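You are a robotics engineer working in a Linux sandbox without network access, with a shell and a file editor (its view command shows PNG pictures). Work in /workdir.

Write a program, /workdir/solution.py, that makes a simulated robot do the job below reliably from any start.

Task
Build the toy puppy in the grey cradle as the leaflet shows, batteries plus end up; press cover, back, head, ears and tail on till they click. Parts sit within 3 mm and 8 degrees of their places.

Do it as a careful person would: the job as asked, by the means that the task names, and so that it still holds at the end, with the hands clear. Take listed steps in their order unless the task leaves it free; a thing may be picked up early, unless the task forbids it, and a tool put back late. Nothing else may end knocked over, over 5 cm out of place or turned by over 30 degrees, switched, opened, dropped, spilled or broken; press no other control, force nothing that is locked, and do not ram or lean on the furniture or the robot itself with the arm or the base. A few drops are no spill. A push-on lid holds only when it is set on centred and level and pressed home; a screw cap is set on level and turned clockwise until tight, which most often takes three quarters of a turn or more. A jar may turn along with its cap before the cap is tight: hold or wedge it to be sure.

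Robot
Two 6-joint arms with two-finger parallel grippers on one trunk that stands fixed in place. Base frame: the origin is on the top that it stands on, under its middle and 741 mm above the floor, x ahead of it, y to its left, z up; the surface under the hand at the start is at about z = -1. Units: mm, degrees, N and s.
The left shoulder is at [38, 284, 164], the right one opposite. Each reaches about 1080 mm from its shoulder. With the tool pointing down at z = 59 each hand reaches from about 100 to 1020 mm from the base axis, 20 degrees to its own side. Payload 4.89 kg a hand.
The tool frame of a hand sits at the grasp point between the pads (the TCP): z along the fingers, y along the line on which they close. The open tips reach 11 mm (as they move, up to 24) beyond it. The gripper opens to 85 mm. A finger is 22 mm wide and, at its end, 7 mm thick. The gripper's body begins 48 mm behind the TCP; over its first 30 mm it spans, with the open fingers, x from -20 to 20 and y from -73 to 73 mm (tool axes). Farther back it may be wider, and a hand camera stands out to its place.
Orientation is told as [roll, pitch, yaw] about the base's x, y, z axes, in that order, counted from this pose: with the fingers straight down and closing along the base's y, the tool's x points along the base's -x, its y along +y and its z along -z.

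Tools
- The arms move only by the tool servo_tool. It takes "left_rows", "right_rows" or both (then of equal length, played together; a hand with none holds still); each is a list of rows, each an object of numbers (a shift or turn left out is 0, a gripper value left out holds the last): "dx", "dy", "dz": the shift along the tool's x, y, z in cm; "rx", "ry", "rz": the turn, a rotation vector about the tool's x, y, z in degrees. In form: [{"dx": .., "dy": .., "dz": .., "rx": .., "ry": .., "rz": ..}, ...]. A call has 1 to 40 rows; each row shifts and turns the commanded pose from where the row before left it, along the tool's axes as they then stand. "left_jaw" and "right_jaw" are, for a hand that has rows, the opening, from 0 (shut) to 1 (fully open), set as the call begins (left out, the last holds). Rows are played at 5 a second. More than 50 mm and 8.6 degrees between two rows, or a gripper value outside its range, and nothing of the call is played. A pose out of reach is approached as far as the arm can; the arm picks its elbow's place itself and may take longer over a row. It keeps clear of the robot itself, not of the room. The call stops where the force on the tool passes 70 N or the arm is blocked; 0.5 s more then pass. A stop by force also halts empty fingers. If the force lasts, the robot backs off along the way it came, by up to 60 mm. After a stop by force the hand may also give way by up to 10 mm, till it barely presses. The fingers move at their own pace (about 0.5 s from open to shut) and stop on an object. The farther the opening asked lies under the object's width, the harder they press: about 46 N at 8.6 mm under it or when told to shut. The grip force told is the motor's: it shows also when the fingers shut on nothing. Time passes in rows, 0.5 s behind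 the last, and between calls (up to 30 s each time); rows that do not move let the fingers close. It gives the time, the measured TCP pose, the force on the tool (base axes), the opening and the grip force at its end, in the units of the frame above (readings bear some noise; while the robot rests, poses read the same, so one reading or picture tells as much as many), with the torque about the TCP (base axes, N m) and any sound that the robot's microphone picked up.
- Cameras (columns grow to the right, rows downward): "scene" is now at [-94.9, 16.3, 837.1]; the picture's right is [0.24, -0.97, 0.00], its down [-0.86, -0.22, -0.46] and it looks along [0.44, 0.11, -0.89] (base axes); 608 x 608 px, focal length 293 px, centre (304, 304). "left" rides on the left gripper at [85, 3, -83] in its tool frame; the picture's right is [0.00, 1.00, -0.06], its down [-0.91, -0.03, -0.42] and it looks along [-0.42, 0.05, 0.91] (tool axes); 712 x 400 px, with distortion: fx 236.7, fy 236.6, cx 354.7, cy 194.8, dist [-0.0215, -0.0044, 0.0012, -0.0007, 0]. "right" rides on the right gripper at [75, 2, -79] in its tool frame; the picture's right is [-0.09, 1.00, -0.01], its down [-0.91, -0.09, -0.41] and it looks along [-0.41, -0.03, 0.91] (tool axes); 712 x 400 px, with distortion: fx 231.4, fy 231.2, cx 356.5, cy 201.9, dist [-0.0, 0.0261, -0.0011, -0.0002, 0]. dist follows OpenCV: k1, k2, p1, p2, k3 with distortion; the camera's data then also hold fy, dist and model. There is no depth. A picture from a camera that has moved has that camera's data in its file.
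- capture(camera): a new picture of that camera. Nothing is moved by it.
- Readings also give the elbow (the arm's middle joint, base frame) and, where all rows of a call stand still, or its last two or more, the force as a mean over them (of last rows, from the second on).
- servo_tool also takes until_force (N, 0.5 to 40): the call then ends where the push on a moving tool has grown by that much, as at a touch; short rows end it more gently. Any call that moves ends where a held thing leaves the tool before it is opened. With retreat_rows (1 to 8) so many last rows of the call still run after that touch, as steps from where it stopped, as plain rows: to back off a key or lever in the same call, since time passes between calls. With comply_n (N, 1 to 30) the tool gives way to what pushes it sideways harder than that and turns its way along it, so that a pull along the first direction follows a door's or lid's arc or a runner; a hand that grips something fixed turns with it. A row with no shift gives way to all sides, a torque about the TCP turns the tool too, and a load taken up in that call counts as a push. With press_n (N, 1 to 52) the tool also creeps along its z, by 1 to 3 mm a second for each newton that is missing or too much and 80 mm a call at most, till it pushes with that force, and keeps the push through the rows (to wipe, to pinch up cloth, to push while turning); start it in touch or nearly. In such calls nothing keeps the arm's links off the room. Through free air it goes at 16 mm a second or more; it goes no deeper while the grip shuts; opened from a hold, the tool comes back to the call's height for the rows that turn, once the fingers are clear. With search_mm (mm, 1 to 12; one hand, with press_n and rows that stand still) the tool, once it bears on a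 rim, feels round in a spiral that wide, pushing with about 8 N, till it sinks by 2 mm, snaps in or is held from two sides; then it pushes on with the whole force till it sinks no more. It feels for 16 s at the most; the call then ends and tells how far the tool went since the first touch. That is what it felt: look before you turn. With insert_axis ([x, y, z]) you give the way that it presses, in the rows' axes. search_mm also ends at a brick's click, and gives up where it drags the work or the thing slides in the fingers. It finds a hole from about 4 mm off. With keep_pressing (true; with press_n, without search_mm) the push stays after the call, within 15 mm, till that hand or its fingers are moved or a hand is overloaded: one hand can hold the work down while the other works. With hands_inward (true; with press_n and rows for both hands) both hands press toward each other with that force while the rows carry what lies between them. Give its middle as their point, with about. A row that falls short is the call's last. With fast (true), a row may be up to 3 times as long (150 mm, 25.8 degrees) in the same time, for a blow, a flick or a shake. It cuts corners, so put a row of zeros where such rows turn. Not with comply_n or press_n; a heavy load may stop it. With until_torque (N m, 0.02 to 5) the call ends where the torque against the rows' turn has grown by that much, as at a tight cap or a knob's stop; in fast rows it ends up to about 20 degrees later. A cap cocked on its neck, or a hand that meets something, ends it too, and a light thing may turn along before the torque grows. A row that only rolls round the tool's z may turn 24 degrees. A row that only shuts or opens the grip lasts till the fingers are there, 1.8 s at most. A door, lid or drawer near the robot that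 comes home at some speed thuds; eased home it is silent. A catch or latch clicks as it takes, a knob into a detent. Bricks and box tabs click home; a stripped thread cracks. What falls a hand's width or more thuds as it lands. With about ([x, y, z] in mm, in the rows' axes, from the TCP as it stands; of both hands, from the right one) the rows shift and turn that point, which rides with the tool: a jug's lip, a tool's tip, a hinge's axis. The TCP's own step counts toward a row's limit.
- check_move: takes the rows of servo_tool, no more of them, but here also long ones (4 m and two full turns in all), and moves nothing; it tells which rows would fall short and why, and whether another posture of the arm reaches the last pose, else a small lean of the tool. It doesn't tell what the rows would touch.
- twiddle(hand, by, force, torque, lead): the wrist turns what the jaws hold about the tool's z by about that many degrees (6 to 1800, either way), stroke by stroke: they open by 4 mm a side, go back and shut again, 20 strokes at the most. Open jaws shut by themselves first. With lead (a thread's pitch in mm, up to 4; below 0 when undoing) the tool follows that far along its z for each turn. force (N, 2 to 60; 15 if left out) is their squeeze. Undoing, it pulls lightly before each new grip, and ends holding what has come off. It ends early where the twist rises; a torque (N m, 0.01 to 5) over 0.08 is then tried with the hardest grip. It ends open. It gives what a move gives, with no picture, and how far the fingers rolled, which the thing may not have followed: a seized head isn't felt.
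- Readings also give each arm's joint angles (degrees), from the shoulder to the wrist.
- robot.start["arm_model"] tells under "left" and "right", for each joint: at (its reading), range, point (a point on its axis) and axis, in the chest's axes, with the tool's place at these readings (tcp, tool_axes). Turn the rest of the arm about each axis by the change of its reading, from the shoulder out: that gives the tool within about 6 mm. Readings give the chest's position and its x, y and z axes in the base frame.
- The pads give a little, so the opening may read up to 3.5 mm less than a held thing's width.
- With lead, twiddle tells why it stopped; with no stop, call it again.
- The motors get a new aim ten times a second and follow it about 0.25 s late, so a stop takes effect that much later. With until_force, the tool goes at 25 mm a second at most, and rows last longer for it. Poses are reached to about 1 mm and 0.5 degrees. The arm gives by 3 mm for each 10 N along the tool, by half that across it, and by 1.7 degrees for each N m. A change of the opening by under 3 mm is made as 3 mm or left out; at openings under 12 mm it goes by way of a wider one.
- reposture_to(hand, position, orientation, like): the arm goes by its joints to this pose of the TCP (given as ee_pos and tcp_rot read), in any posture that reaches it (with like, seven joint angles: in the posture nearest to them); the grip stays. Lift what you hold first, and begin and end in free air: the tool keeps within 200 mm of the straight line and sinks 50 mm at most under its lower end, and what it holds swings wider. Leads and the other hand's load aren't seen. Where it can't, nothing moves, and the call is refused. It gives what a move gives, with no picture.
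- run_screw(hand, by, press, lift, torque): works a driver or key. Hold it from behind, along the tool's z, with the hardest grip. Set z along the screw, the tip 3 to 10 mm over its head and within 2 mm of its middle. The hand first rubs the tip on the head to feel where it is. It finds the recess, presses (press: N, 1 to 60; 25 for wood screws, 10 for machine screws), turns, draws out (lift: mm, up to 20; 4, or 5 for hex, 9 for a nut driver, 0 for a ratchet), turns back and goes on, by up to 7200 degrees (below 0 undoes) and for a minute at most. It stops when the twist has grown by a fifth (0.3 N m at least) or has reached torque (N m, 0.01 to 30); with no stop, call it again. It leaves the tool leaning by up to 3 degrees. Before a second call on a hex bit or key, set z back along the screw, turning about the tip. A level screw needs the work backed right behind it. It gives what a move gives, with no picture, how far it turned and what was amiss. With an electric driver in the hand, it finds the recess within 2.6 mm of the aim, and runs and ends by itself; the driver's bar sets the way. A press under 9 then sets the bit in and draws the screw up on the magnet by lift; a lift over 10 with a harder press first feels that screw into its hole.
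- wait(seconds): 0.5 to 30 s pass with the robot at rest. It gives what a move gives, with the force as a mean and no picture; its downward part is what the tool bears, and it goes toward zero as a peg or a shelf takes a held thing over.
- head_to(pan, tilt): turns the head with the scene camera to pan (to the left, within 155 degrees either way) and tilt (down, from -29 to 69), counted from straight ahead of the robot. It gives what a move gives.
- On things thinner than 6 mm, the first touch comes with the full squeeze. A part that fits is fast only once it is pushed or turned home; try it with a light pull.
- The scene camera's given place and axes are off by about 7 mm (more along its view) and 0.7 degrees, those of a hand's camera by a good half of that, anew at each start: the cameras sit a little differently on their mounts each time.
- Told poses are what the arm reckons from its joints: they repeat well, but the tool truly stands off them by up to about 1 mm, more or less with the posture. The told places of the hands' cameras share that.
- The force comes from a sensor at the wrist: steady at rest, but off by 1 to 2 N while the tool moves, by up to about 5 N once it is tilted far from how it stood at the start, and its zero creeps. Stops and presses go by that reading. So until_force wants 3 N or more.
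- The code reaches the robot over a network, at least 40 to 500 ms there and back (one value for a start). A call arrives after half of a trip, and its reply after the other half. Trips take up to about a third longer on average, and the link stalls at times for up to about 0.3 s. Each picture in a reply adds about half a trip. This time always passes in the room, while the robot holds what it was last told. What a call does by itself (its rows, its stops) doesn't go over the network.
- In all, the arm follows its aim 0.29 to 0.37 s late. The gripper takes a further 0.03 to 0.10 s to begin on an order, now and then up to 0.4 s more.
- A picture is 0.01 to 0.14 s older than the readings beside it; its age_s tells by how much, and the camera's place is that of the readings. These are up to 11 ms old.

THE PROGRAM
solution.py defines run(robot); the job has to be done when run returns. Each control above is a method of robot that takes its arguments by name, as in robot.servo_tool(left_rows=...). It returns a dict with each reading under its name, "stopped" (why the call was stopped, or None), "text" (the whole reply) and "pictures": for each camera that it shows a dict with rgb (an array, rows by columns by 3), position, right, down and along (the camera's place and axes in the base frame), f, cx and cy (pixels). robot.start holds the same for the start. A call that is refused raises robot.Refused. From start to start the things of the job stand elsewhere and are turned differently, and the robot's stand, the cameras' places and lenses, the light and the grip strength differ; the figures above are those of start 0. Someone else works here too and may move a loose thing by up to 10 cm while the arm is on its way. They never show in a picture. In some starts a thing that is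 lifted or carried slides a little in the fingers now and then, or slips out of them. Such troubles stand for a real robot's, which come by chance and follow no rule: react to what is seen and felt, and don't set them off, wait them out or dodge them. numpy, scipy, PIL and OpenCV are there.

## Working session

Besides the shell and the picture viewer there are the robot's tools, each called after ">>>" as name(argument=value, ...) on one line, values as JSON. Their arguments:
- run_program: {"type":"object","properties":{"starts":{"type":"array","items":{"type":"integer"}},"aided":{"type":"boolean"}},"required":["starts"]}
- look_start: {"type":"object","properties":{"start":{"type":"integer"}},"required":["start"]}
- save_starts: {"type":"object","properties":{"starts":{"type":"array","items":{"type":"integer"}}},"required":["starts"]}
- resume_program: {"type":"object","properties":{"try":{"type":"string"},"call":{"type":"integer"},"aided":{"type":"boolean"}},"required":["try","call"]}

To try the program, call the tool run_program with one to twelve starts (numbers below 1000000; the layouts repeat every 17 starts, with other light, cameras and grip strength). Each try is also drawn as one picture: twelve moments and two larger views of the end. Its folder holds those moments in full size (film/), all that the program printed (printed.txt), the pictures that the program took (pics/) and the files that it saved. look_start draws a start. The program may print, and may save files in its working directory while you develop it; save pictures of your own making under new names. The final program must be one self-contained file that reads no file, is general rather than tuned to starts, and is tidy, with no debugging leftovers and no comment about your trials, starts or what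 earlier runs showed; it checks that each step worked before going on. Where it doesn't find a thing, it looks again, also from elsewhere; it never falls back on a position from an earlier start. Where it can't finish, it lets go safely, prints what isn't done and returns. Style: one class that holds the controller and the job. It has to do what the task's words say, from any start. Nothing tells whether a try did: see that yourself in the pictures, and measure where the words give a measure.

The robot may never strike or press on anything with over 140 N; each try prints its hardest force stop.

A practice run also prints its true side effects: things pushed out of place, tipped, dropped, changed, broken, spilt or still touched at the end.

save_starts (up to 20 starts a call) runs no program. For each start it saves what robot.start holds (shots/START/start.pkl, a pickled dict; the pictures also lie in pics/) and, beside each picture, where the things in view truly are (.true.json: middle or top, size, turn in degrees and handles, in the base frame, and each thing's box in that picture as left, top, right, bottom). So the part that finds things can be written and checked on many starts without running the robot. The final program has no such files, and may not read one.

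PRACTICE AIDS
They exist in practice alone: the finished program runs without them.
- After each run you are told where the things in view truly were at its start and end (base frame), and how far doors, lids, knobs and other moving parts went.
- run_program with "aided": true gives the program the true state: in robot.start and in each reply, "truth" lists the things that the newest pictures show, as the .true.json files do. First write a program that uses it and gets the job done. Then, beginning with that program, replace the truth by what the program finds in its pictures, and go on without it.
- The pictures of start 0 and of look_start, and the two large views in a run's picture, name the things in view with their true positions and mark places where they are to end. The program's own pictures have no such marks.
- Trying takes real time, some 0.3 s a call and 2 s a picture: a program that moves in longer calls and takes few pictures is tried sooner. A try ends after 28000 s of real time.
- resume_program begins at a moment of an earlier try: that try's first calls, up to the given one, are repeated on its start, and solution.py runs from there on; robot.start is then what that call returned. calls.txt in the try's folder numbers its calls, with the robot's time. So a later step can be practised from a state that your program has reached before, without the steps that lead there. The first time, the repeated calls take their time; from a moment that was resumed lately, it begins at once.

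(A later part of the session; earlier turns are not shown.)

```bash
cd /workdir; cat dev/src/o_planning.py dev/src/p_job.py; cat dev/dbg.py dev/x3.py dev/lg.sh dev/gt.py dev/t6.py dev/sub.py
```

```text
    # ---- choosing grips

    def holds(self, part):
        """The ways to hold a part, each with the tool's pose in the part's frame."""
        for grip, tilt, aside in itertools.product(KINDS[part.kind].grips, TILTS, (0, 4, -4, 7, -7)):
            width, point = self.scale * grip.width, self.scale * grip.point
            tool = (shift(*point) @ turn(z=grip.yaw) @ turn(y=tilt) @ DOWN
                    @ shift(aside, 0, grip.depth - tip_reach(width)))
            yield Record(tool=tool, point=point, width=width, cost=grip.penalty + abs(tilt) / 12 + aside ** 2 / 25)

    def reaches(self, hand, tool, rise, beside):
        return all(self.arm_gap(hand, shift(z=z) @ tool, beside) > 6 for z in (0, rise / 2, rise))

    def shaft_room(self, tool, opening, width, obstacles):
        """The room round a hand that comes straight down to a pose and closes there."""
        return min(self.room(shift(z=z) @ tool, hand_boxes(opening, width), obstacles) for z in (0, 22))

    def plan(self, part, seats):
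        """The best hand and hold for taking a part to one of the seats, or None."""
        obstacles, best = self.obstacles(part), Record(cost=np.inf)
        options = [(hold.cost - side * part.pose[1, 3] / 200, hand, hold)
                   for hold in self.holds(part) for hand, side in HANDS.items()]
        for cost, hand, hold in sorted(options, key=lambda option: option[0]):
            pick, resting = part.pose @ hold.tool, rest_pose(other(hand))
            if cost >= best.cost or not self.reaches(hand, pick, 115, stow_poses(other(hand))[-1]):
                continue
            stow = not self.reaches(hand, pick, 115, resting)
            palm = [sizes[-3:] for sizes in hand_boxes(hold.width, hold.width)]
            if cost + 5 * stow >= best.cost or box_gap(hold.tool, palm, part.mesh.cloud) < 2:
                continue
            room = self.shaft_room(pick, hold.width + 7, hold.width, obstacles)
            cost += 5 * stow + 0.6 * max(0, 7 - room)
            if room < 2 or cost >= best.cost:
                continue
            for seat in sorted(seats, key=lambda seat: (seat @ hold.tool)[0, 0]):
                if (self.reaches(hand, seat @ hold.tool, 90, resting)
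                        and self.shaft_room(seat @ hold.tool, hold.width + 7, hold.width, obstacles) > 1):
                    best = Record(cost=cost, hand=hand, hold=hold, stow=stow, seat=seat)
                    break
        if best.cost == np.inf:
            return None
        best.opening = next(opening for opening in best.hold.width + np.array([18, 12, 7]) if opening < best.hold.width + 8
                            or self.shaft_room(part.pose @ best.hold.tool, opening + 6, best.hold.width, obstacles) > 2)
        return best

    def clear_above(self, tool, boxes):
        """The lowest pose straight above a pose at which the boxes are clear of everything."""
        obstacles = self.obstacles()
        while self.room(tool, boxes, obstacles) < 20:
            tool = shift(z=5) @ tool
        return tool

    def seats(self, name, base, place):
        """The poses, alike to the eye, in which a part sits where the leaflet shows it."""
        base = next(thing for thing in [self.cradle, *self.built] if thing.kind == base)
        return [base.pose @ shift(*self.scale * np.array(place)) @ turn(z=yaw)
                for yaw in range(0, 360, KINDS[name].period)]

    def watch(self, hand, part):
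        """A picture in which a free hand sees as much as it can of a part that the other hand holds."""
        point, obstacles, options = carry(part.pose, part.mesh.middle * [1, 1, 0.5]), self.obstacles(), []
        holder = self.tool(other(hand))
        own = unit(point - (holder @ self.mount[other(hand)])[:3, 3])
        skin = carry(part.pose, part.mesh.cloud[::len(part.mesh.cloud) // 100])
        for azimuth, elevation in itertools.product(range(0, 360, 15), (30, 45, 60)):
            for distance in (170, 200, 240, 290):
                tool = viewpoint(point, distance, azimuth, elevation)
                if self.arm_gap(hand, tool) > 15 and self.room(tool, self.own_boxes(hand), obstacles) > 20:
                    view = Record(hand=hand, pose=tool @ self.mount[hand], mount=self.mount[hand],
                                  gripper=self.open_gripper)
                    shown = unhidden(view, carry(inv(view.pose), skin), self.screens(view, part)).mean()
                    apart = norm(np.cross(own, unit(point - view.pose[:3, 3])))
                    options.append((shown * apart * (0.5 + abs(view.pose[:3, 2] @ holder[:3, 1])) / distance, tool))
                    break
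        for _, tool in sorted(options, key=lambda option: -option[0])[:8]:
            if self.travel(hand, tool, 76):
                return self.look(hand)
        return None

    # ---- picking up

    def pick(self, part, plan):
        hand, hold = plan.hand, plan.hold
        self.make_way(hand, plan.stow)
        self.travel(hand, self.clear_above(part.pose @ hold.tool, self.own_boxes(hand)), 76)
        fit = self.measure([self.look(hand)], part, self.leeway(part, 2, 0, 0, 8))
        part.pose = fit.pose
        self.move(hand, self.aim[hand], opening=plan.opening)
        self.move(hand, part.pose @ hold.tool, 5, until_force=5)
        fit = self.measure([self.look(hand)], part, self.leeway(part, 1, 0, 0, 4))
        part.pose = fit.pose
        self.play(hand, [self.aim[hand]] * 4, max(0, hold.width - 12))
        self.loose = [thing for thing in self.loose if thing is not part]
        self.held = Record(hand=hand, part=part, pose=inv(self.tool(hand)) @ part.pose, hold=hold)
        self.move(hand, self.clear_above(self.aim[hand], self.own_boxes(hand)), 12)

    def measure_held(self, views, anchors=(), loose=1.0):
        held = self.held
        tool = views[0].tool
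        held.part.pose = tool @ held.pose
        pivot = shift(*carry(held.part.pose, held.hold.point)) @ attitude(tool)
        return self.measure(views, held.part, [loose, 1, loose, 1, 3 * loose, 3 * (len(KINDS[held.part.kind].turns) > 1)], pivot, anchors)

    def put(self, seat):
        held = self.held
        hand, part, kind = held.hand, held.part, KINDS[held.part.kind]
        self.make_way(hand)
        side = {'left leg': 1, 'right leg': -1}.get(part.kind, 0)
        wait = seat @ shift(0, 13 * side, self.scale * kind.entry + (4 if side else 12)) @ inv(held.pose)
        self.travel(hand, self.clear_above(wait, self.own_boxes(hand)))
        self.move(hand, wait, 5, until_force=5)
        own = self.look(hand)
        anchors = [self.cradle, *self.built]
        self.measure_held([own], anchors)
        side = self.watch(other(hand), part)
        fit = self.measure_held([own, side] if side else [own], anchors)
        held.pose = inv(own.tool) @ fit.pose
        goal = fit.slack @ seat @ inv(held.pose)
        self.move(hand, shift(z=self.scale * kind.entry + 4) @ goal, 2, until_force=5)
        self.move(hand, shift(z=-4) @ goal, 2, until_force=6)
        log('HEIGHT', (self.tool(hand) - goal)[:3, 3])
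        for force in (10, 20, 45) if kind.clicks else (10, 20):
            self.play(hand, [self.aim[hand]] * 10, press_n=force, insert_axis=(-self.aim[hand][2, :3]).tolist())
            log('HEIGHT', (self.tool(hand) - goal)[:3, 3])
        self.move(hand, self.tool(hand), opening=held.hold.width + 7)
        self.held = None
        part.pose = seat
        self.built.append(part)
        self.move(hand, self.clear_above(self.aim[hand], self.own_boxes(hand)), 10)
        self.move(hand, self.aim[hand], opening=76)
        fit = self.measure([self.look(hand)] + ([self.look(other(hand))] if side else []), part, self.leeway(part, 2, 2, 3, 3), anchors=anchors)
        part.pose = fit.pose

    def build(self, first=0, last=15):
        for name, base, place in LEAFLET[first:last]:
            plans = [(self.plan(part, self.seats(name, base, place)), part) for part in self.loose if part.kind == name]
            plan, part = min((pair for pair in plans if pair[0]), key=lambda pair: pair[0].cost)
            self.pick(part, plan)
            self.put(plan.seat)




import pickle, time, os, glob
np.set_printoptions(precision=2, suppress=True, linewidth=200)
LOG = open('log.txt', 'w')
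def log(*a):
    print(*a, file=LOG, flush=True)
def pp(T):
    return '%s %s' % (T[:3, 3].round(1), rotation_vector(T).round(1))
def pt(T):
    l, y = lean_and_yaw(T); return '%s lean %s yaw %.1f' % (T[:3, 3].round(1), l[:2].round(1), y)
class Spy:
    def __init__(s, r): s.r = r; s.start = r.start; s.Refused = r.Refused; s.last = None; s.n = 0
    def __getattr__(s, k):
        def f(**kw):
            s.n += 1; s.last = getattr(s.r, k)(**kw); return s.last
        return f
_fit = fit_edges
class Dbg(PuppyBuilder):
    shots = 0
    def look(s, hand):
        v = PuppyBuilder.look(s, hand); r = s.robot.last; v.name = 's%03d' % s.shots; v.truth = r.get('truth'); s.shots += 1
        p = dict(r['pictures'][hand], truth=r.get('truth'), cam=hand, tools={hand: v.tool, other(hand): s.tool(other(hand))}, jaws={hand: v.opening}, mount=v.mount,
                 things=[(t.kind, t.pose) for t in s.things()], scale=s.scale, held=s.held and (s.held.hand, s.held.part.kind, s.held.pose), table=s.table, trays=s.trays)
        pickle.dump(p, open(v.name + '.pkl', 'wb')); log('   look', v.name, hand, '#%d' % s.robot.n)
        return v
    def play(s, hand, poses, opening=None, **o):
        ok = PuppyBuilder.play(s, hand, poses, opening, **o); r = s.readings
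        ex = {k: v for k, v in r.items() if not k.startswith(('left_', 'right_', 'chest', 'head', 'stopped')) and 'joints allow' not in k and k not in ('text', 'time', 'truth', 'pictures')}
        log('   #%d t%.0f' % (s.robot.n, r['time']), hand[0], len(poses), pt(poses[-1]), 'err', (s.tool(hand) - poses[-1])[:3, 3].round(1), 'F', s.force(hand), 'w', r[hand + '_grip_width'], {k: v for k, v in o.items() if k != 'insert_axis'} or '', '' if ok else 'NOT', (r['stopped'] or '').replace('the force on the tool changed by as much as was asked','FORCE')[:200], ex or '')
        return ok
    def calibrate(s, views, pose, scale):
        global fit_edges
        def f(*a):
            r = _fit(*a); log('calib', len(views), r.weights.mean(), r.x[:19], 'slack', r.x[19:].reshape(-1, 3)[:-2].std(), r.x[-6:], 'doubt', r.doubt[:19]); return r
        fit_edges = f; ok = PuppyBuilder.calibrate(s, views, pose, scale); fit_edges = _fit
        log('scale', s.scale * 170, ok and pp(s.cradle.pose), s.focal)
        return ok
    def measure(s, views, part, *a, **k):
        f = PuppyBuilder.measure(s, views, part, *a, **k)
        if any(part is t for t in s.things()) or (s.held and s.held.part is part):
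            c = shift(*part.pose[:3, 3])
            log('   fit', part.kind, [v.name for v in views], 'x', f.x, 'doubt', f.doubt, 'e %.2f c %.2f' % (f.edges, f.colours), 'slack', pp(inv(c) @ f.slack @ c))
        return f
    def save(s, tag):
        pickle.dump({k: v for k, v in s.__dict__.items() if k not in ('robot', 'readings')}, open('state_%d.pk' % s.robot.n, 'wb')); log('STATE', tag, s.robot.n)
    def pick(s, part, plan):
        s.save('pick ' + part.kind); log('PLAN', part.kind, pp(part.pose), plan.hand, 'cost %.1f' % plan.cost, pt(plan.hold.tool), plan.stow, plan.opening)
        return PuppyBuilder.pick(s, part, plan)
    def truth(s, word):
        return [(t['name'], t['centre'], t['yaw'], t['tilt'], t['foot_top_z']) for t in s.robot.last.get('truth') or [] if word in t['name'] and abs(t['centre'][1] - s.cradle.pose[1, 3]) < 110]
    def put(s, *a):
        k = s.held.part.kind; s.save('put ' + k); r = PuppyBuilder.put(s, *a); log('TRUTH', s.truth(k)); return r
def make(robot, state=None, cls=Dbg):
    if not state: return cls(Spy(robot))
    b = cls.__new__(cls); b.__dict__.update(pickle.load(open(state, 'rb'))); b.robot = Spy(robot); b.readings = robot.start; b.robot.n = int(state.split('_')[-1][:-3])
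    b.meshes = {k: make_mesh(v, b.scale) for k, v in SOLIDS.items()}
    for t in b.things() + ([b.held.part] if b.held else []): t.mesh = b.meshes[t.kind]
    return b
def run(robot):
    b=make(robot,'/workdir/runs/013_start11/state_143.pk'); b.build(5)
#!/bin/bash
# brief log
grep -E "^[A-Z]|fit|NOT|press|heard" $1/log.txt | grep -v ^STATE | sed -E 's/  */ /g; s/doubt \[[^]]*\] //; s/(#[0-9]+) t[0-9]+ . [0-9]+ \[[^]]*\] lean \[[^]]*\] yaw [-0-9.]+/\1/; s/slack \[0. 0. 0.\] \[0. 0. 0.\]//; s/stopped in row [0-9]+ \([a-z ]*\): FORCE.*/FORCE/; s/(slack \[[^]]*\]).*/\1/; s/\[ /[/g' | cut -c1-${2:-200}
exec(open('/workdir/dev/off.py').read())
NAMES={'belly shell':'belly','tested gearbox':'gearbox','green battery':'battery','left leg':'left leg','right leg':'right leg','red collar':'collar','battery cover':'cover','back shell':'back','puppy head':'head','brown ear':'ear','puppy tail':'tail'}
def load(d):
    st=pickle.load(open(d+'/state.pk','rb')); vs=[loadv(f) for f in sorted(glob.glob(d+'/s*.pkl'))]
    for v in vs: v.mount=st['mount'][v.hand]; v.pose=v.tool@v.mount
    st['meshes']={k:make_mesh(s,st['scale']) for k,s in SOLIDS.items()}
    return Record(**st),vs
if __name__=='__main__' and sys.argv[0].endswith('gt.py'):
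  for d in sys.argv[1:]:
    st,vs=load(d); tr={}
    for v in vs:
        for t in v.truth:
            if t['name'] in NAMES: tr[t['name'],tuple(t['centre'])]=t
    parts=[]
    for t in tr.values():
        k=NAMES[t['name']]; m=st.meshes[k]
        parts.append(Record(kind=k,mesh=m,t=t,pose=shift(*t['centre'][:2],st.table+4)@turn(z=t['yaw']+90*(k=='gearbox'))@shift(*-m.middle[:2])))
    out=[]
    for p in parts:
        views=vs[-8:-4] if p.pose[1,3]>st.cradle.pose[1,3] else vs[-4:]
        fits=[]
        for a in ((0,) if p.kind in('battery','collar','cover','ear') else (0,180)):
            P=p.pose@shift(*p.mesh.middle[:2])@turn(z=a)@shift(*-p.mesh.middle[:2])
            f=fit_edges([(v,p.mesh,[o for o in parts if o is not p and norm((o.pose-p.pose)[:3,3])<160]) for v in views],lambda x:[inv(v.pose)@nudged(P,x) for v in views],[2,2,2,0,0,0 if p.kind in('battery','collar') else 3],(4,3,2))
            fits.append((f.weights.mean(),f.x,nudged(P,f.x)))
        fits.sort(key=lambda f:-f[0]); p.pose=fits[0][2]; out.append((p.kind,p.pose,fits[0][1],[f[0] for f in fits]))
    pickle.dump(out,open(d+'/gt.pk','wb'))
def builder(st):
    b=PuppyBuilder.__new__(PuppyBuilder); b.__dict__.update(st.__dict__); b.table=b.cradle.pose[2,3]-7; b.loose=[]; b.built=[]; b.held=None; b.stowed=None
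    b.aim={h:rest_pose(h) for h in HANDS}; return b
exec(open('dev/gt.py').read())
for d in sys.argv[1:]:
    st,vs=load(d); gt=pickle.load(open(d+'/gt.pk','rb')); t0=time.time(); b=builder(st); out=d[9:]+' '
    b.loose=[Record(kind=k,pose=P,mesh=st.meshes[k]) for k,P,*_ in gt]
    for name,base,place in LEAFLET:
        S=b.seats(name,base,place)
        plans=[(b.plan(p,S),p) for p in b.loose if p.kind==name]
        pl,p=min(plans,key=lambda q:q[0].cost if q[0] else 99)
        out+=name[:3]+':'+('%s%d/%.0f%s '%(pl.hand[0],round(np.degrees(np.arcsin(pl.hold.tool[2,0]))),pl.cost,'S'*pl.stow) if pl else 'NONE ')
        b.loose=[q for q in b.loose if q is not p]; p.pose=S[0]; b.built.append(p)
    print(out,round(time.time()-t0),flush=True)
import glob
def sub(f,a,b):
    f=glob.glob('/workdir/dev/src/'+f+'*')[0] if '/' not in f else f
    s=open(f).read(); assert s.count(a)==1,(f,a,s.count(a)); open(f,'w').write(s.replace(a,b))
```

```bash
cd /workdir; cat dev/off.py dev/tr.py dev/t4.py dev/t5.py; ls runs; ls runs/013_start11 | head -80; nproc; free -g
```

```text
import sys,glob,pickle,time,os
os.environ.setdefault('OMP_NUM_THREADS','1')
exec(compile(''.join(open(f).read() for f in sorted(glob.glob('/workdir/dev/src/[a-z]_*.py'))),'src','exec'))
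np.set_printoptions(precision=2,suppress=True,linewidth=200)
def loadv(f):
    p=pickle.load(open(f,'rb')); h=p['cam']
    v=Record(name=f.split('/')[-1][:-4],hand=h,rgb=p['rgb'],image=cv2.GaussianBlur(p['rgb'].astype(np.float32),(0,0),.6),focal=np.array([p['f'],p.get('fy',p['f'])]),centre=np.array([p['cx'],p['cy']]),distortion=np.array(p.get('dist',np.zeros(5))),truth=p.get('truth'),raw=p)
    v.pose=camera_pose(p); v.tool=p['tools'][h]; v.mount=inv(v.tool)@v.pose; v.opening=p['jaws'][h]; v.gripper=make_mesh(gripper_solids(v.opening))
    v.tones=tones_of(v.image)
    if 'mount' in p: v.mount=p['mount']; v.pose=v.tool@v.mount
    return v
def tile(ims,c):
    h=max(i.shape[0] for i in ims); w=max(i.shape[1] for i in ims); ims=[cv2.copyMakeBorder(i,0,h-i.shape[0],0,w-i.shape[1],0) for i in ims]
    while len(ims)%c: ims.append(ims[0]*0)
    return np.vstack([np.hstack(ims[i:i+c]) for i in range(0,len(ims),c)])
def draw(v,things=(),pts=None,s=1.,gam=.8,crop=None,size=400):
    H,W=v.rgb.shape[:2]; c=np.array([W,H])/2; sz=np.array([int(W*s),int(H*s)]); k=-s
    if crop is not None:
        P=carry(inv(v.pose),crop[0]); c=project(v,P); k=-size/2/(crop[1]*v.focal[0]/P[2]); sz=np.array([size,size])
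    im=cv2.warpAffine((255*(v.rgb[...,::-1]/255.)**gam).astype(np.uint8),np.c_[np.eye(2)*k,sz/2-k*c],tuple(map(int,sz)),flags=cv2.INTER_CUBIC)
    def dots(U,col):
        for p in (U-c)*k+sz/2: cv2.circle(im,(int(p[0]*16),int(p[1]*16)),9,col,-1,cv2.LINE_AA,4)
    for i,t in enumerate(things): dots(outline(v,t.mesh,inv(v.pose)@t.pose,[o for o in things if o is not t],2.).pixels,[(0,0,255),(0,255,0),(255,0,255),(255,255,0)][i%4])
    if pts is not None: dots(project(v,carry(inv(v.pose),pts)),(0,255,255))
    cv2.putText(im,v.name,(3,12),0,.4,(0,255,255),1); return im
import sys,pickle,glob
prev={}
for f in sorted(glob.glob(sys.argv[1]+'/s*.pkl')):
    p=pickle.load(open(f,'rb')); cnt={}
    for t in p.get('truth') or []:
        cnt[t['name']]=cnt.get(t['name'],0)+1; k=(t['name'],cnt[t['name']]); v=(t['centre'],t['yaw'],t['tilt'])
        if k in prev and prev[k]!=v and (len(sys.argv)<3 or any(a in k[0] for a in sys.argv[2:])): print(f.split('/')[-1],k,v)
        prev[k]=v
exec(open('dev/gt.py').read())
BODY=('belly','gearbox','back','head')
for d in sys.argv[1:]:
    st,vs=load(d); gt=pickle.load(open(d+'/gt.pk','rb')); t0=time.time(); b=builder(st); rec=[]
    def ok(p):
        per=KINDS[p.kind].period
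        return any(g[0]==p.kind and norm((p.pose-g[1])[:3,3])<2 and (per<20 or abs((heading(p.pose)-heading(g[1])+per/2)%per-per/2)<5) for g in gt)
    def cand(*a):
        r=PuppyBuilder.candidates(b,*a)
        for p in r: rec.append((d,p.kind,ok(p),min(norm((carry(p.pose,p.mesh.middle)-carry(g[1],p.mesh.middle))) for g in gt if g[0][-3:]==p.kind[-3:])<p.mesh.half[0] or b.clashes(p),p.fit.edges,p.fit.colours))
        return r
    b.candidates=cand
    for i in (0,1):
        w=[g[0] for g in gt if (g[1][1,3]>st.cradle.pose[1,3])==(i==0)]
        b.find(vs[-8:][4*i:4*i+4],w,st.trays[i].pose,st.trays[i].half.max())
    print(d,len(b.loose),[p.kind for p in b.loose if not ok(p)],round(time.time()-t0),flush=True)
    pickle.dump(rec,open(d+'/rec.pk','wb'))
exec(open('dev/off.py').read())
R=[r for f in glob.glob('runs/*/rec.pk') for r in pickle.load(open(f,'rb'))]
for k in KINDS:
    T=np.array([r[4:] for r in R if r[1]==k and r[2]]); F=np.array([r[4:] for r in R if r[1]==k and not r[2] and not r[3]]+[(0,0)]); N=np.array([r[4:] for r in R if r[1]==k and not r[2] and r[3]]+[(0,0)])
    print(k.ljust(10),'true min',T.min(0),'med',np.median(T,0),'false top',F[np.argsort(-F[:,0]*F[:,1]**.5)[:3]].round(2).tolist(),'near',N.max(0))
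002_start1
003_start0
004_start0
006_start0
007_start0
008_start14
009_start14
010_start12
010_start16
010_start2
010_start7
011_start16
012_start0
012_start1
012_start10
012_start11
012_start2
012_start3
012_start4
012_start5
012_start6
012_start7
012_start8
012_start9
013_start11
013_start7
014_start11
calls.txt
film
film.png
log.txt
pics
printed.txt
s000.pkl
s001.pkl
s002.pkl
s003.pkl
s004.pkl
s005.pkl
s006.pkl
s007.pkl
s008.pkl
s009.pkl
s010.pkl
s011.pkl
s012.pkl
s013.pkl
s014.pkl
s015.pkl
s016.pkl
s017.pkl
s018.pkl
s019.pkl
s020.pkl
s021.pkl
s022.pkl
s023.pkl
s024.pkl
s025.pkl
s026.pkl
s027.pkl
s028.pkl
s029.pkl
s030.pkl
s031.pkl
s032.pkl
s033.pkl
s034.pkl
s035.pkl
s036.pkl
s037.pkl
s038.pkl
s039.pkl
s040.pkl
s041.pkl
s042.pkl
s043.pkl
s044.pkl
s045.pkl
s046.pkl
s047.pkl
s048.pkl
s049.pkl
s050.pkl
s051.pkl
s052.pkl
s053.pkl
s054.pkl
s055.pkl
s056.pkl
s057.pkl
s058.pkl
s059.pkl
s060.pkl
s061.pkl
solution.py
state_102.pk
state_110.pk
state_122.pk
state_130.pk
state_143.pk
state_151.pk
state_163.pk
state_171.pk
state_183.pk
state_42.pk
state_50.pk
2
               total        used        free      shared  buff/cache   available
Mem:               3           0           3           0           0           3
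Swap:              0           0           0
```

```bash
cd /workdir; bash dev/lg.sh runs/013_start11 170 | head -70; ls runs/014_start11/*.png runs/014_start11/film
```

```text
PLAN belly [232.6 257.6 -0.9] [0. 0. -84.4] left cost 0.7 [-1.4 0. 39.3] lean [0. 12.] yaw 0.0 False 66.72904643788692
 fit belly ['s018'] x [0.09 0.7 0. 0. 0. -0.09] e 0.53 c 0.89 
 fit belly ['s019'] x [0.21 -0.14 0. 0. 0. 0.03] e 0.44 c 0.76 
 fit belly ['s020'] x [0.24 -0.16 -0.35 0.25 -0.4 0. ] e 0.46 c 0.76 slack [-0.1 -0.2 -0. ]
 fit belly ['s020', 's021'] x [0.22 -0.16 -0.3 0.37 -0.36 0.03] e 0.45 c 0.77 slack [-0.1 -0.2 0.2]
 #57 err [0.7 0. 12.5] F [0.2 0.3 -0.5] w 54.8 {'until_force': 6} NOT stopped in row 7 (left hand): the force on the tool changed by as much as was asked; the c 
HEIGHT [0.72 0.02 8.46]
 fit belly ['s022', 's023'] x [0.05 -0.19 0.13 0.03 -0.35 -0.21] e 0.48 c 0.84 slack [0.1 -0.2 0.3]
TRUTH [('belly shell', [311.0, -7.0, 59.0], -84.0, 0, [40.0, 79.0])]
PLAN gearbox [307.1 186.6 -1.2] [0. 0. 104.6] left cost -0.3 [4. 2.1 63.5] lean [0. 0.] yaw 0.0 False 49.64980953227049
 fit gearbox ['s024'] x [0.27 0.28 0. 0. 0. -0.19] e 0.39 c 0.85 
 fit gearbox ['s025'] x [0.2 0.06 0. 0. 0. 0.06] e 0.34 c 0.84 
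 fit gearbox ['s026'] x [0.15 -0.47 -0.77 0.24 0.16 0.05] e 0.42 c 0.84 slack [0.2 -0.2 -0.1]
 fit gearbox ['s026', 's027'] x [0.04 -0.47 -0.68 0.21 0.03 0.05] e 0.40 c 0.87 slack [0.2 -0.2 -0. ]
 #77 err [1.3 -0.6 6.3] F [-0.5 -0.4 1.1] w 37.6 {'until_force': 6} NOT stopped in row 24 (left hand): the force on the tool changed by as much as was asked; the 
HEIGHT [1.35 -0.64 2.32]
 fit gearbox ['s028', 's029'] x [1.45 -0.86 1.54 0.15 0.55 0.24] e 0.41 c 0.85 slack [-0.1 -0.1 -0.1]
TRUTH [('tested gearbox', [308.0, 10.0, 82.0], -173.0, 0, [45.0, 119.0])]
PLAN battery [403.2 -236.3 -1.5] [0. 0. 0.] right cost -1.2 [0. 0. 58.6] lean [0. 0.] yaw 0.0 False 31.399180334793005
 fit battery ['s030'] x [0.16 -0.06 0. 0. 0. 0. ] e 0.48 c 0.76 
 fit battery ['s031'] x [0. -0.36 0. 0. 0. 0. ] e 0.41 c 0.74 
 fit battery ['s032'] x [-0.05 0.05 -0.16 -0.11 0.8 0. ] e 0.39 c 0.59 slack [-0.6 -0.2 0.8]
 fit battery ['s032', 's033'] x [-0.18 0.06 -0.06 -0.16 1.14 0. ] e 0.38 c 0.65 slack [-0.6 -0.2 0.8]
 #97 err [0.1 -0.7 3.9] F [-0.1 0.4 1. ] w 13.2 {'until_force': 6} NOT stopped in row 22 (right hand): the force on the tool changed by as much as was asked; the 
HEIGHT [0.12 -0.74 -0.07]
 fit battery ['s034', 's035'] x [0.16 -0.74 0.95 -0.45 -0.48 0. ] e 0.41 c 0.73 slack [-0.7 0.1 0.6]
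TRUTH [('green battery', [310.0, -67.0, 67.0], -120.0, 0, [44.0, 91.0])]
PLAN battery [430.7 -182. -1.6] [0. 0. 0.] right cost -0.3 [-4. 0. 58.6] lean [0. 0.] yaw 0.0 False 31.399180334793005
 fit battery ['s036'] x [0.09 0.23 0. 0. 0. 0. ] e 0.47 c 0.72 
 fit battery ['s037'] x [0.06 -0.19 0. 0. 0. 0. ] e 0.44 c 0.70 
 fit battery ['s038'] x [-0.06 -0.39 -0.2 0.23 0.3 0. ] e 0.45 c 0.69 slack [-0.5 0.2 0.5]
 fit battery ['s038', 's039'] x [-0.51 -0.33 0.28 0.35 0.52 0. ] e 0.47 c 0.69 slack [-0.5 0.2 0.6]
 #117 err [-0.4 0.4 3.6] F [0.5 0.4 0.3] w 13.2 {'until_force': 6} NOT stopped in row 22 (right hand): the force on the tool changed by as much as was asked; the 
HEIGHT [-0.36 0.43 -0.37]
 fit battery ['s040', 's041'] x [-0.28 -0.23 0.36 0.36 -0.97 0. ] e 0.55 c 0.57 slack [-0.3 0.3 0.4]
TRUTH [('green battery', [326.0, -65.0, 67.0], -101.0, 0, [44.0, 91.0]), ('green battery', [310.0, -67.0, 67.0], -120.0, 0, [44.0, 91.0])]
PLAN cover [398.8 -304.6 -1.5] [0. 0. 40.7] right cost 0.4 [4. 0. 30.] lean [0. 0.] yaw 0.0 False 55.74416995716339
 fit cover ['s042'] x [0.26 0.56 0. 0. 0. 0.03] e 0.57 c 0.80 
 fit cover ['s043'] x [-0.13 -0.04 0. 0. 0. -0.08] e 0.56 c 0.69 
 fit cover ['s044'] x [0.52 -0.2 -0.59 -0.22 -0.14 0.13] e 0.63 c 0.75 slack [-0.6 0.1 0.3]
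 fit cover ['s044', 's045'] x [0.57 -0.21 -0.67 -0.07 -0.26 0.2 ] e 0.65 c 0.77 slack [-0.6 0.1 0.3]
 #137 err [-0.1 -0.1 5.1] F [-0.2 0.3 1.3] w 37.6 {'until_force': 6} NOT stopped in row 12 (right hand): the force on the tool changed by as much as was asked; the 
HEIGHT [-0.07 -0.08 1.11]
 #138 err [0.7 0.6 -2.7] F [-7.69 -4.56 36.78] w 37.6 {'press_n': 45, 'insert_axis': [0.0032146149610369603, -0.01027706410958074, 0.9999420224212698]} {'heard': 'snap'}
HEIGHT [0.73 0.52 -1.59]
 #140 err [-0.3 -0.1 -17. ] F [-0.3 0.6 -0.1] w 44.8 NOT 
 fit cover ['s046', 's047'] x [0.39 -0.19 0.14 0.08 0.26 0.31] e 0.72 c 0.79 slack [-0.1 0.5 0.4]
TRUTH [('battery cover', [319.0, -66.0, 85.0], -83.0, 0, [76.0, 95.0])]
PLAN left leg [330.1 -271.1 -1.4] [0. 0. 18.1] right cost 0.6 [0. 7. 75.9] lean [0. 0.] yaw 90.0 False 46.30812746787255
 fit left leg ['s048'] x [-0.1 0.38 0. 0. 0. -0.35] e 0.48 c 0.92 
 fit left leg ['s049'] x [0.11 0.17 0. 0. 0. 0.29] e 0.47 c 0.92 
 #153 err [-0.7 -0.1 30.6] F [-0.5 1.1 1.7] w 28.1 {'until_force': 5} NOT stopped in row 15 (right hand): the force on the tool changed by as much as was asked; the 
 fit left leg ['s050'] x [-0.21 0.43 0.11 0.29 -0.29 0.38] e 0.43 c 0.76 slack [-0.3 0.4 0.3]
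 fit left leg ['s050', 's051'] x [0.29 0.4 -0.44 0.2 -0.56 0.83] e 0.42 c 0.80 slack [-0.3 0.3 0.3]
 #157 err [-0. 3.1 23.7] F [-11. -3.9 57.7] w 28.1 NOT 
 #158 err [-0.1 3.2 55.2] F [-1. 0.8 5. ] w 27.6 {'until_force': 6} NOT stopped in row 3 (right hand): the force on the tool changed by as much as was asked; the 
HEIGHT [-0.13 3.25 51.19]
 fit left leg ['s052', 's053'] x [-0.4 -0.22 -0.77 0.39 -0.05 0.49] e 0.17 c 0.16 slack [-0.3 0.1 0.4]
TRUTH [('left leg', [237.0, 13.0, 5.0], -169.0, 88, [-7.0, 18.0])]
PLAN left leg [337.9 -220. -1.4] [0. 0. -72.3] right cost 0.9 [0. 7. 75.9] lean [0. 0.] yaw 90.0 False 46.30812746787255
 fit left leg ['s054'] x [0.25 0.06 0. 0. 0. 0.19] e 0.48 c 0.95 
 fit left leg ['s055'] x [0.15 -0.01 0. 0. 0. -0.01] e 0.50 c 0.95 
 #173 err [0.2 0.3 30.5] F [-0.1 0.5 1.8] w 28.4 {'until_force': 5} NOT stopped in row 14 (right hand): the force on the tool changed by as much as was asked; the 
 fit left leg ['s056'] x [-0.23 0.04 0.26 0.35 0.23 0.16] e 0.47 c 0.89 slack [-0. 0.1 -0.4]
 fit left leg ['s056', 's057'] x [0.19 0.01 -0.26 0.32 -0.09 0.29] e 0.43 c 0.88 slack [-0. 0.1 -0.5]
 #178 err [-0.1 -0.1 38.3] F [0.1 2.5 3. ] w 28.8 {'until_force': 6} NOT stopped in row 4 (right hand): the force on the tool changed by as much as was asked; the 
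HEIGHT [-0.1 -0.09 34.33]
 fit left leg ['s058', 's059'] x [0.47 0.54 -0.14 -0.4 0.48 0.47] e 0.18 c 0.09 slack [-0.6 0.1 -0.7]
TRUTH [('left leg', [237.0, 13.0, 5.0], -169.0, 88, [-7.0, 18.0]), ('left leg', [224.0, -78.0, 4.0], 48.0, 94, [-10.0, 17.0])]
PLAN right leg [262.2 -222.9 -1.4] [0. 0. 111.2] right cost 0.8 [0. -7. 75.9] lean [0. 0.] yaw -90.0 False 46.30812746787255
runs/014_start11/film.png

runs/014_start11/film:
00_0s.png
01_31s.png
02_61s.png
03_124s.png
04_161s.png
05_202s.png
06_266s.png
07_335s.png
08_415s.png
09_548s.png
10_678s.png
11_831s.png
```

View /workdir/runs/014_start11/film.png

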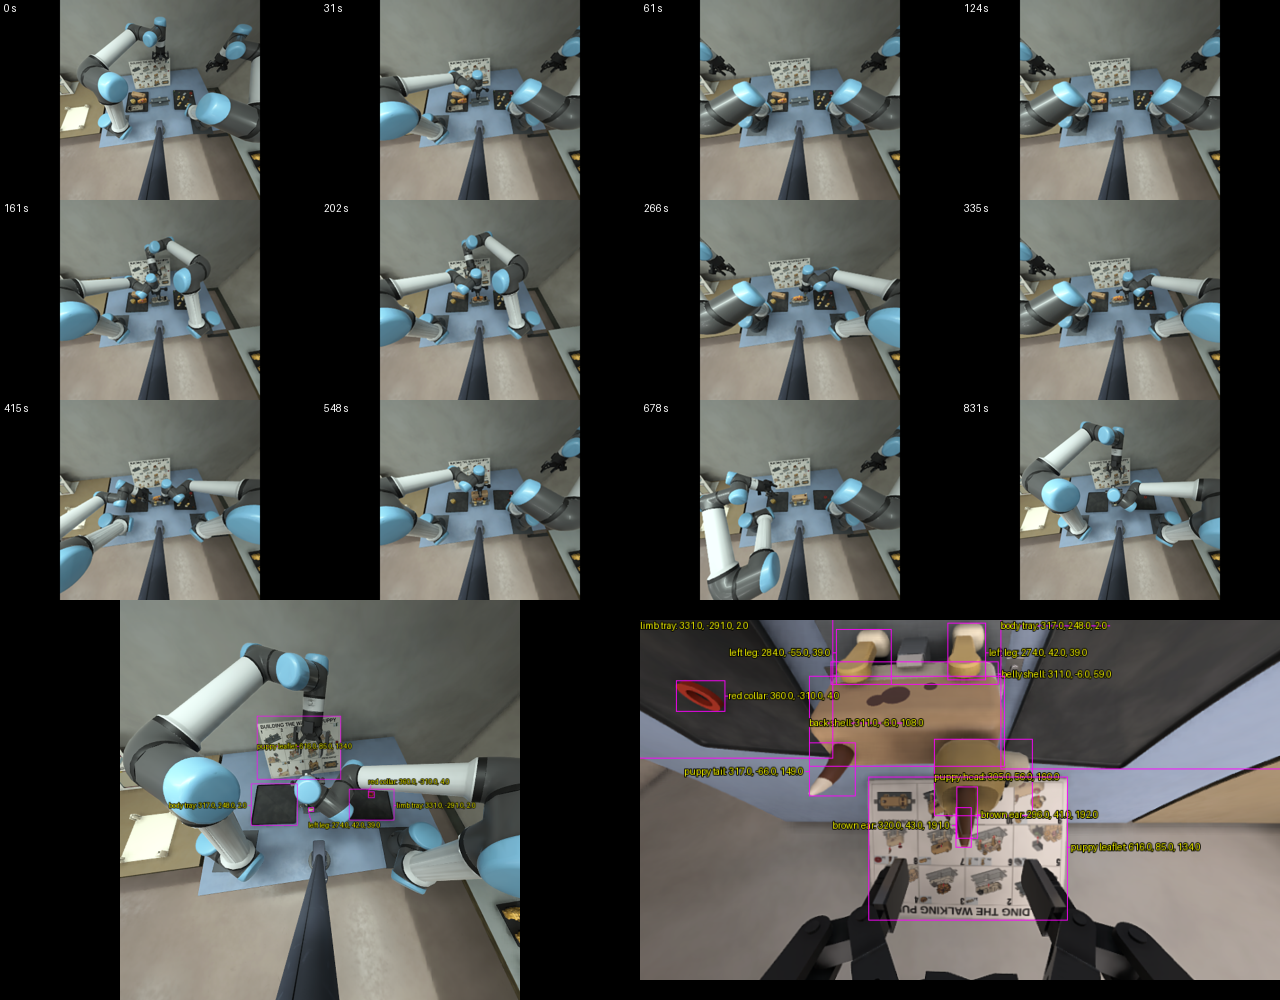

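```bash
cd /workdir; bash dev/lg.sh runs/014_start11 150 | grep -v "^ fit.*\['s[0-9]*'\]" | head -80
```

```text
PLAN left leg [330.1 -271.1 -1.4] [0. 0. 18.1] right cost 0.6 [0. 7. 75.9] lean [0. 0.] yaw 90.0 False 46.30812746787255
 fit left leg ['s050', 's051'] x [0.15 0.11 -0.55 -0.62 -0.32 0.59] e 0.42 c 0.86 slack [-0.5 0. 0.6]
 #158 err [0.4 0.8 4.2] F [-0.3 1. 1. ] w 28.1 {'until_force': 6} NOT FORCE
HEIGHT [0.42 0.81 0.15]
 #159 err [0.7 1.1 -0.1] F [-1.67 0.22 9.34] w 28.1 {'press_n': 10} 
HEIGHT [0.72 1.21 0.05]
 #160 err [0.1 0.1 -0.3] F [-3.92 0.21 19.08] w 28.1 {'press_n': 20} 
HEIGHT [0.82 1.31 -0.25]
 #162 err [-0.2 -1.4 -7.9] F [-0.5 0.6 -0.2] w 35.6 NOT 
 fit left leg ['s052', 's053'] x [0.15 -0.54 0.03 -1.22 0.27 1.1 ] e 0.47 c 0.89 slack [-0.3 0.6 0.1]
TRUTH [('left leg', [274.0, 42.0, 39.0], -83.0, 0, [2.0, 75.0])]
PLAN left leg [337.9 -220. -1.4] [0. 0. -72.3] right cost 0.9 [0. 7. 75.9] lean [0. 0.] yaw 90.0 False 46.30812746787255
 fit left leg ['s056', 's057'] x [0.23 0.15 -0.19 -0.1 -0.51 0.85] e 0.42 c 0.87 slack [-0.7 0.8 0.6]
 #180 err [0.7 -0.1 3.8] F [-0.1 1. 0.7] w 28.1 {'until_force': 6} NOT FORCE
HEIGHT [0.7 -0.06 -0.16]
 #181 err [1.1 0.3 -0.1] F [-0.99 -1.14 9.66] w 28.1 {'press_n': 10} 
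HEIGHT [1.1 0.24 -0.26]
 #182 err [0. 0.1 -0.1] F [-0.86 -1.9 18.68] w 28.1 {'press_n': 20} 
HEIGHT [1.1 0.34 -0.36]
 #184 err [-0.4 -0.3 -7.2] F [0.2 1.1 0.2] w 35.2 NOT 
 fit left leg ['s058', 's059'] x [0.94 0.06 0.71 0.1 0.35 0.74] e 0.49 c 0.88 slack [0.1 0.5 0.2]
TRUTH [('left leg', [273.0, 42.0, 39.0], -83.0, 1, [2.0, 75.0]), ('left leg', [285.0, -55.0, 39.0], -83.0, 0, [2.0, 75.0])]
PLAN right leg [262.2 -222.9 -1.4] [0. 0. 111.2] right cost 0.8 [0. -7. 75.9] lean [0. 0.] yaw -90.0 False 46.30812746787255
 fit right leg ['s062', 's063'] x [0.15 -0.1 -0.28 0.21 0.21 0.04] e 0.50 c 0.93 slack [-0.6 0.8 0.2]
 #202 err [0. 0.4 4.1] F [-0.6 1. 0.9] w 28.1 {'until_force': 6} NOT FORCE
HEIGHT [0.04 0.39 0.13]
 #203 err [0.6 0.2 -0.1] F [-1.05 1.76 9.59] w 28.1 {'press_n': 10} 
HEIGHT [0.44 0.19 0.03]
 #204 err [0.1 0.4 -0.1] F [-0.64 -0.13 18.62] w 28.1 {'press_n': 20} 
HEIGHT [0.54 0.59 -0.07]
 #206 err [-0.9 -0.6 -8. ] F [0.1 1.2 0. ] w 35.2 NOT 
 fit right leg ['s064', 's065'] x [0.25 0.39 0.14 -0.66 0.24 0.65] e 0.47 c 0.88 slack [0. 0.7 -0.2]
TRUTH [('right leg', [339.0, 50.0, 39.0], -83.0, 0, [2.0, 75.0])]
PLAN right leg [249.4 -308.2 -1.4] [0. 0. 84.2] right cost 1.4 [0. -10.5 74.1] lean [12. 0.] yaw -90.0 False 46.30812746787255
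 fit right leg ['s068', 's069'] x [0.16 0.29 -0.26 -0.27 -0.11 0.2 ] e 0.42 c 0.93 slack [-0.2 0.9 0.7]
 #224 err [0. -0.5 3.2] F [-0.2 1.3 1.1] w 28.1 {'until_force': 6} NOT FORCE
HEIGHT [0.03 -0.52 -0.82]
 #225 err [0.4 -0.3 -0. ] F [-1.77 -0.12 9.06] w 28.1 {'press_n': 10} 
HEIGHT [0.43 -0.42 -0.82]
 #226 err [0.2 0.2 -0.1] F [-3.08 -1.74 19.03] w 28.1 {'press_n': 20} 
HEIGHT [0.63 -0.22 -0.92]
 #228 err [-1. -0.7 -6.6] F [-0.5 1.4 0.2] w 35.6 NOT 
 fit right leg ['s070', 's071'] x [0.65 -0.06 -0. -0.13 -0.19 -0.18] e 0.42 c 0.84 slack [-0.4 0.5 0.8]
TRUTH [('right leg', [339.0, 50.0, 39.0], -83.0, 0, [2.0, 75.0]), ('right leg', [350.0, -48.0, 39.0], -84.0, 0, [2.0, 75.0])]
PLAN back [388.3 236.9 -1.3] [-0. -0. -104.8] left cost -1.2 [0. 0. 41.9] lean [0. 0.] yaw 0.0 False 72.72904643788692
 fit back ['s074', 's075'] x [-0.11 -0.3 -0.39 0.23 -0.2 -0.08] e 0.59 c 0.85 slack [-0. 0.1 0.3]
 #246 err [-0. -0.6 4.9] F [0.3 -0.1 0.6] w 54.8 {'until_force': 6} NOT FORCE
HEIGHT [-0.04 -0.64 0.92]
 #247 err [0. -0.8 -0.2] F [-1.25 1.79 8.78] w 54.8 {'press_n': 10} 
HEIGHT [0.26 -0.64 0.72]
 #248 err [0.1 0. -0.1] F [-1.87 3.79 18.32] w 54.8 {'press_n': 20} 
HEIGHT [0.36 -0.64 0.62]
 #249 err [0.3 -0.4 -6. ] F [-5.14 6.76 38.31] w 54.8 {'press_n': 45} {'heard': 'snap'}
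HEIGHT [0.66 -1.04 -5.38]
 #251 err [-0.8 0.7 -16.2] F [0.1 0. -0.3] w 61.6 NOT 
 fit back ['s076', 's077'] x [0.43 -0.17 0.15 0.04 0.44 -0.21] e 0.62 c 0.83 slack [-0.1 0.1 0.1]
TRUTH [('back shell', [311.0, -7.0, 108.0], -84.0, 0, [68.0, 148.0])]
PLAN tail [364.9 -366.3 -1.5] [0. 0. 80.] right cost -0.7 [0. 0. 29.6] lean [0. 0.] yaw 0.0 False 29.362318180295162
 #255 err [-1.5 1.2 -2.6] F [0.11 0.22 0.52] w 76.8 NOT 
 fit tail ['s080', 's081'] x [-0.04 -0.88 -0.53 -0.13 -0.63 -0.74] e 0.60 c 0.75 slack [-0.3 0.2 0.1]
 #269 err [-0.1 0.4 5.2] F [-0.5 0.8 1.5] w 17.2 {'until_force': 6} NOT FORCE
HEIGHT [-0.13 0.4 1.19]
 #270 err [0.1 0.5 -0.3] F [-1.93 -0.59 9.39] w 17.2 {'press_n': 10} 
HEIGHT [0.07 0.7 0.89]
 #271 err [0.3 0.1 -0.2] F [-2.92 -2.42 19.07] w 17.2 {'press_n': 20} 
HEIGHT [0.37 0.8 0.69]
 #272 err [0.1 0.4 -6.1] F [-5.65 -3.91 38.76] w 17.6 {'press_n': 45} {'heard': 'snap'}
HEIGHT [0.47 1.2 -5.41]
 #274 err [-0.7 -1.3 -17.9] F [0. 0.8 -0.1] w 24.4 NOT 
 fit tail ['s082', 's083'] x [0.12 -0.12 0.25 0.31 0. -0.17] e 0.68 c 0.90 slack [-0.2 0.5 0.1]
TRUTH [('puppy tail', [318.0, -66.0, 149.0], -84.0, 0, [127.0, 171.0])]
PLAN collar [412.2 -383.8 -1.5] [0. 0. 0.] right cost 1.2 [-2. 3.5 24.9] lean [0. 0.] yaw 120.0 False 39.08254446358889
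 #286 err [2.1 -0.8 1.9] F [-0.2 0.5 0.2] w 20.4 NOT 
 fit collar ['s086', 's087'] x [-0.04 0.47 -0.65 -0.02 -0.55 0. ] e 0.15 c 0.11 slack [-0.2 0.1 -0.5]
 #292 err [1. -0.4 4.5] F [-0.5 0.5 1.5] w 20.4 {'until_force': 6} NOT FORCE
HEIGHT [1.05 -0.41 0.54]
 #293 err [1.1 -0.2 -0.3] F [-0.57 -0.66 9.13] w 20.4 {'press_n': 10} 
HEIGHT [1.05 -0.11 0.24]
 #294 err [-0.1 0.6 -0.2] F [-0.32 -2.54 18.6 ] w 20.8 {'press_n': 20} 
HEIGHT [0.95 0.49 0.04]
```

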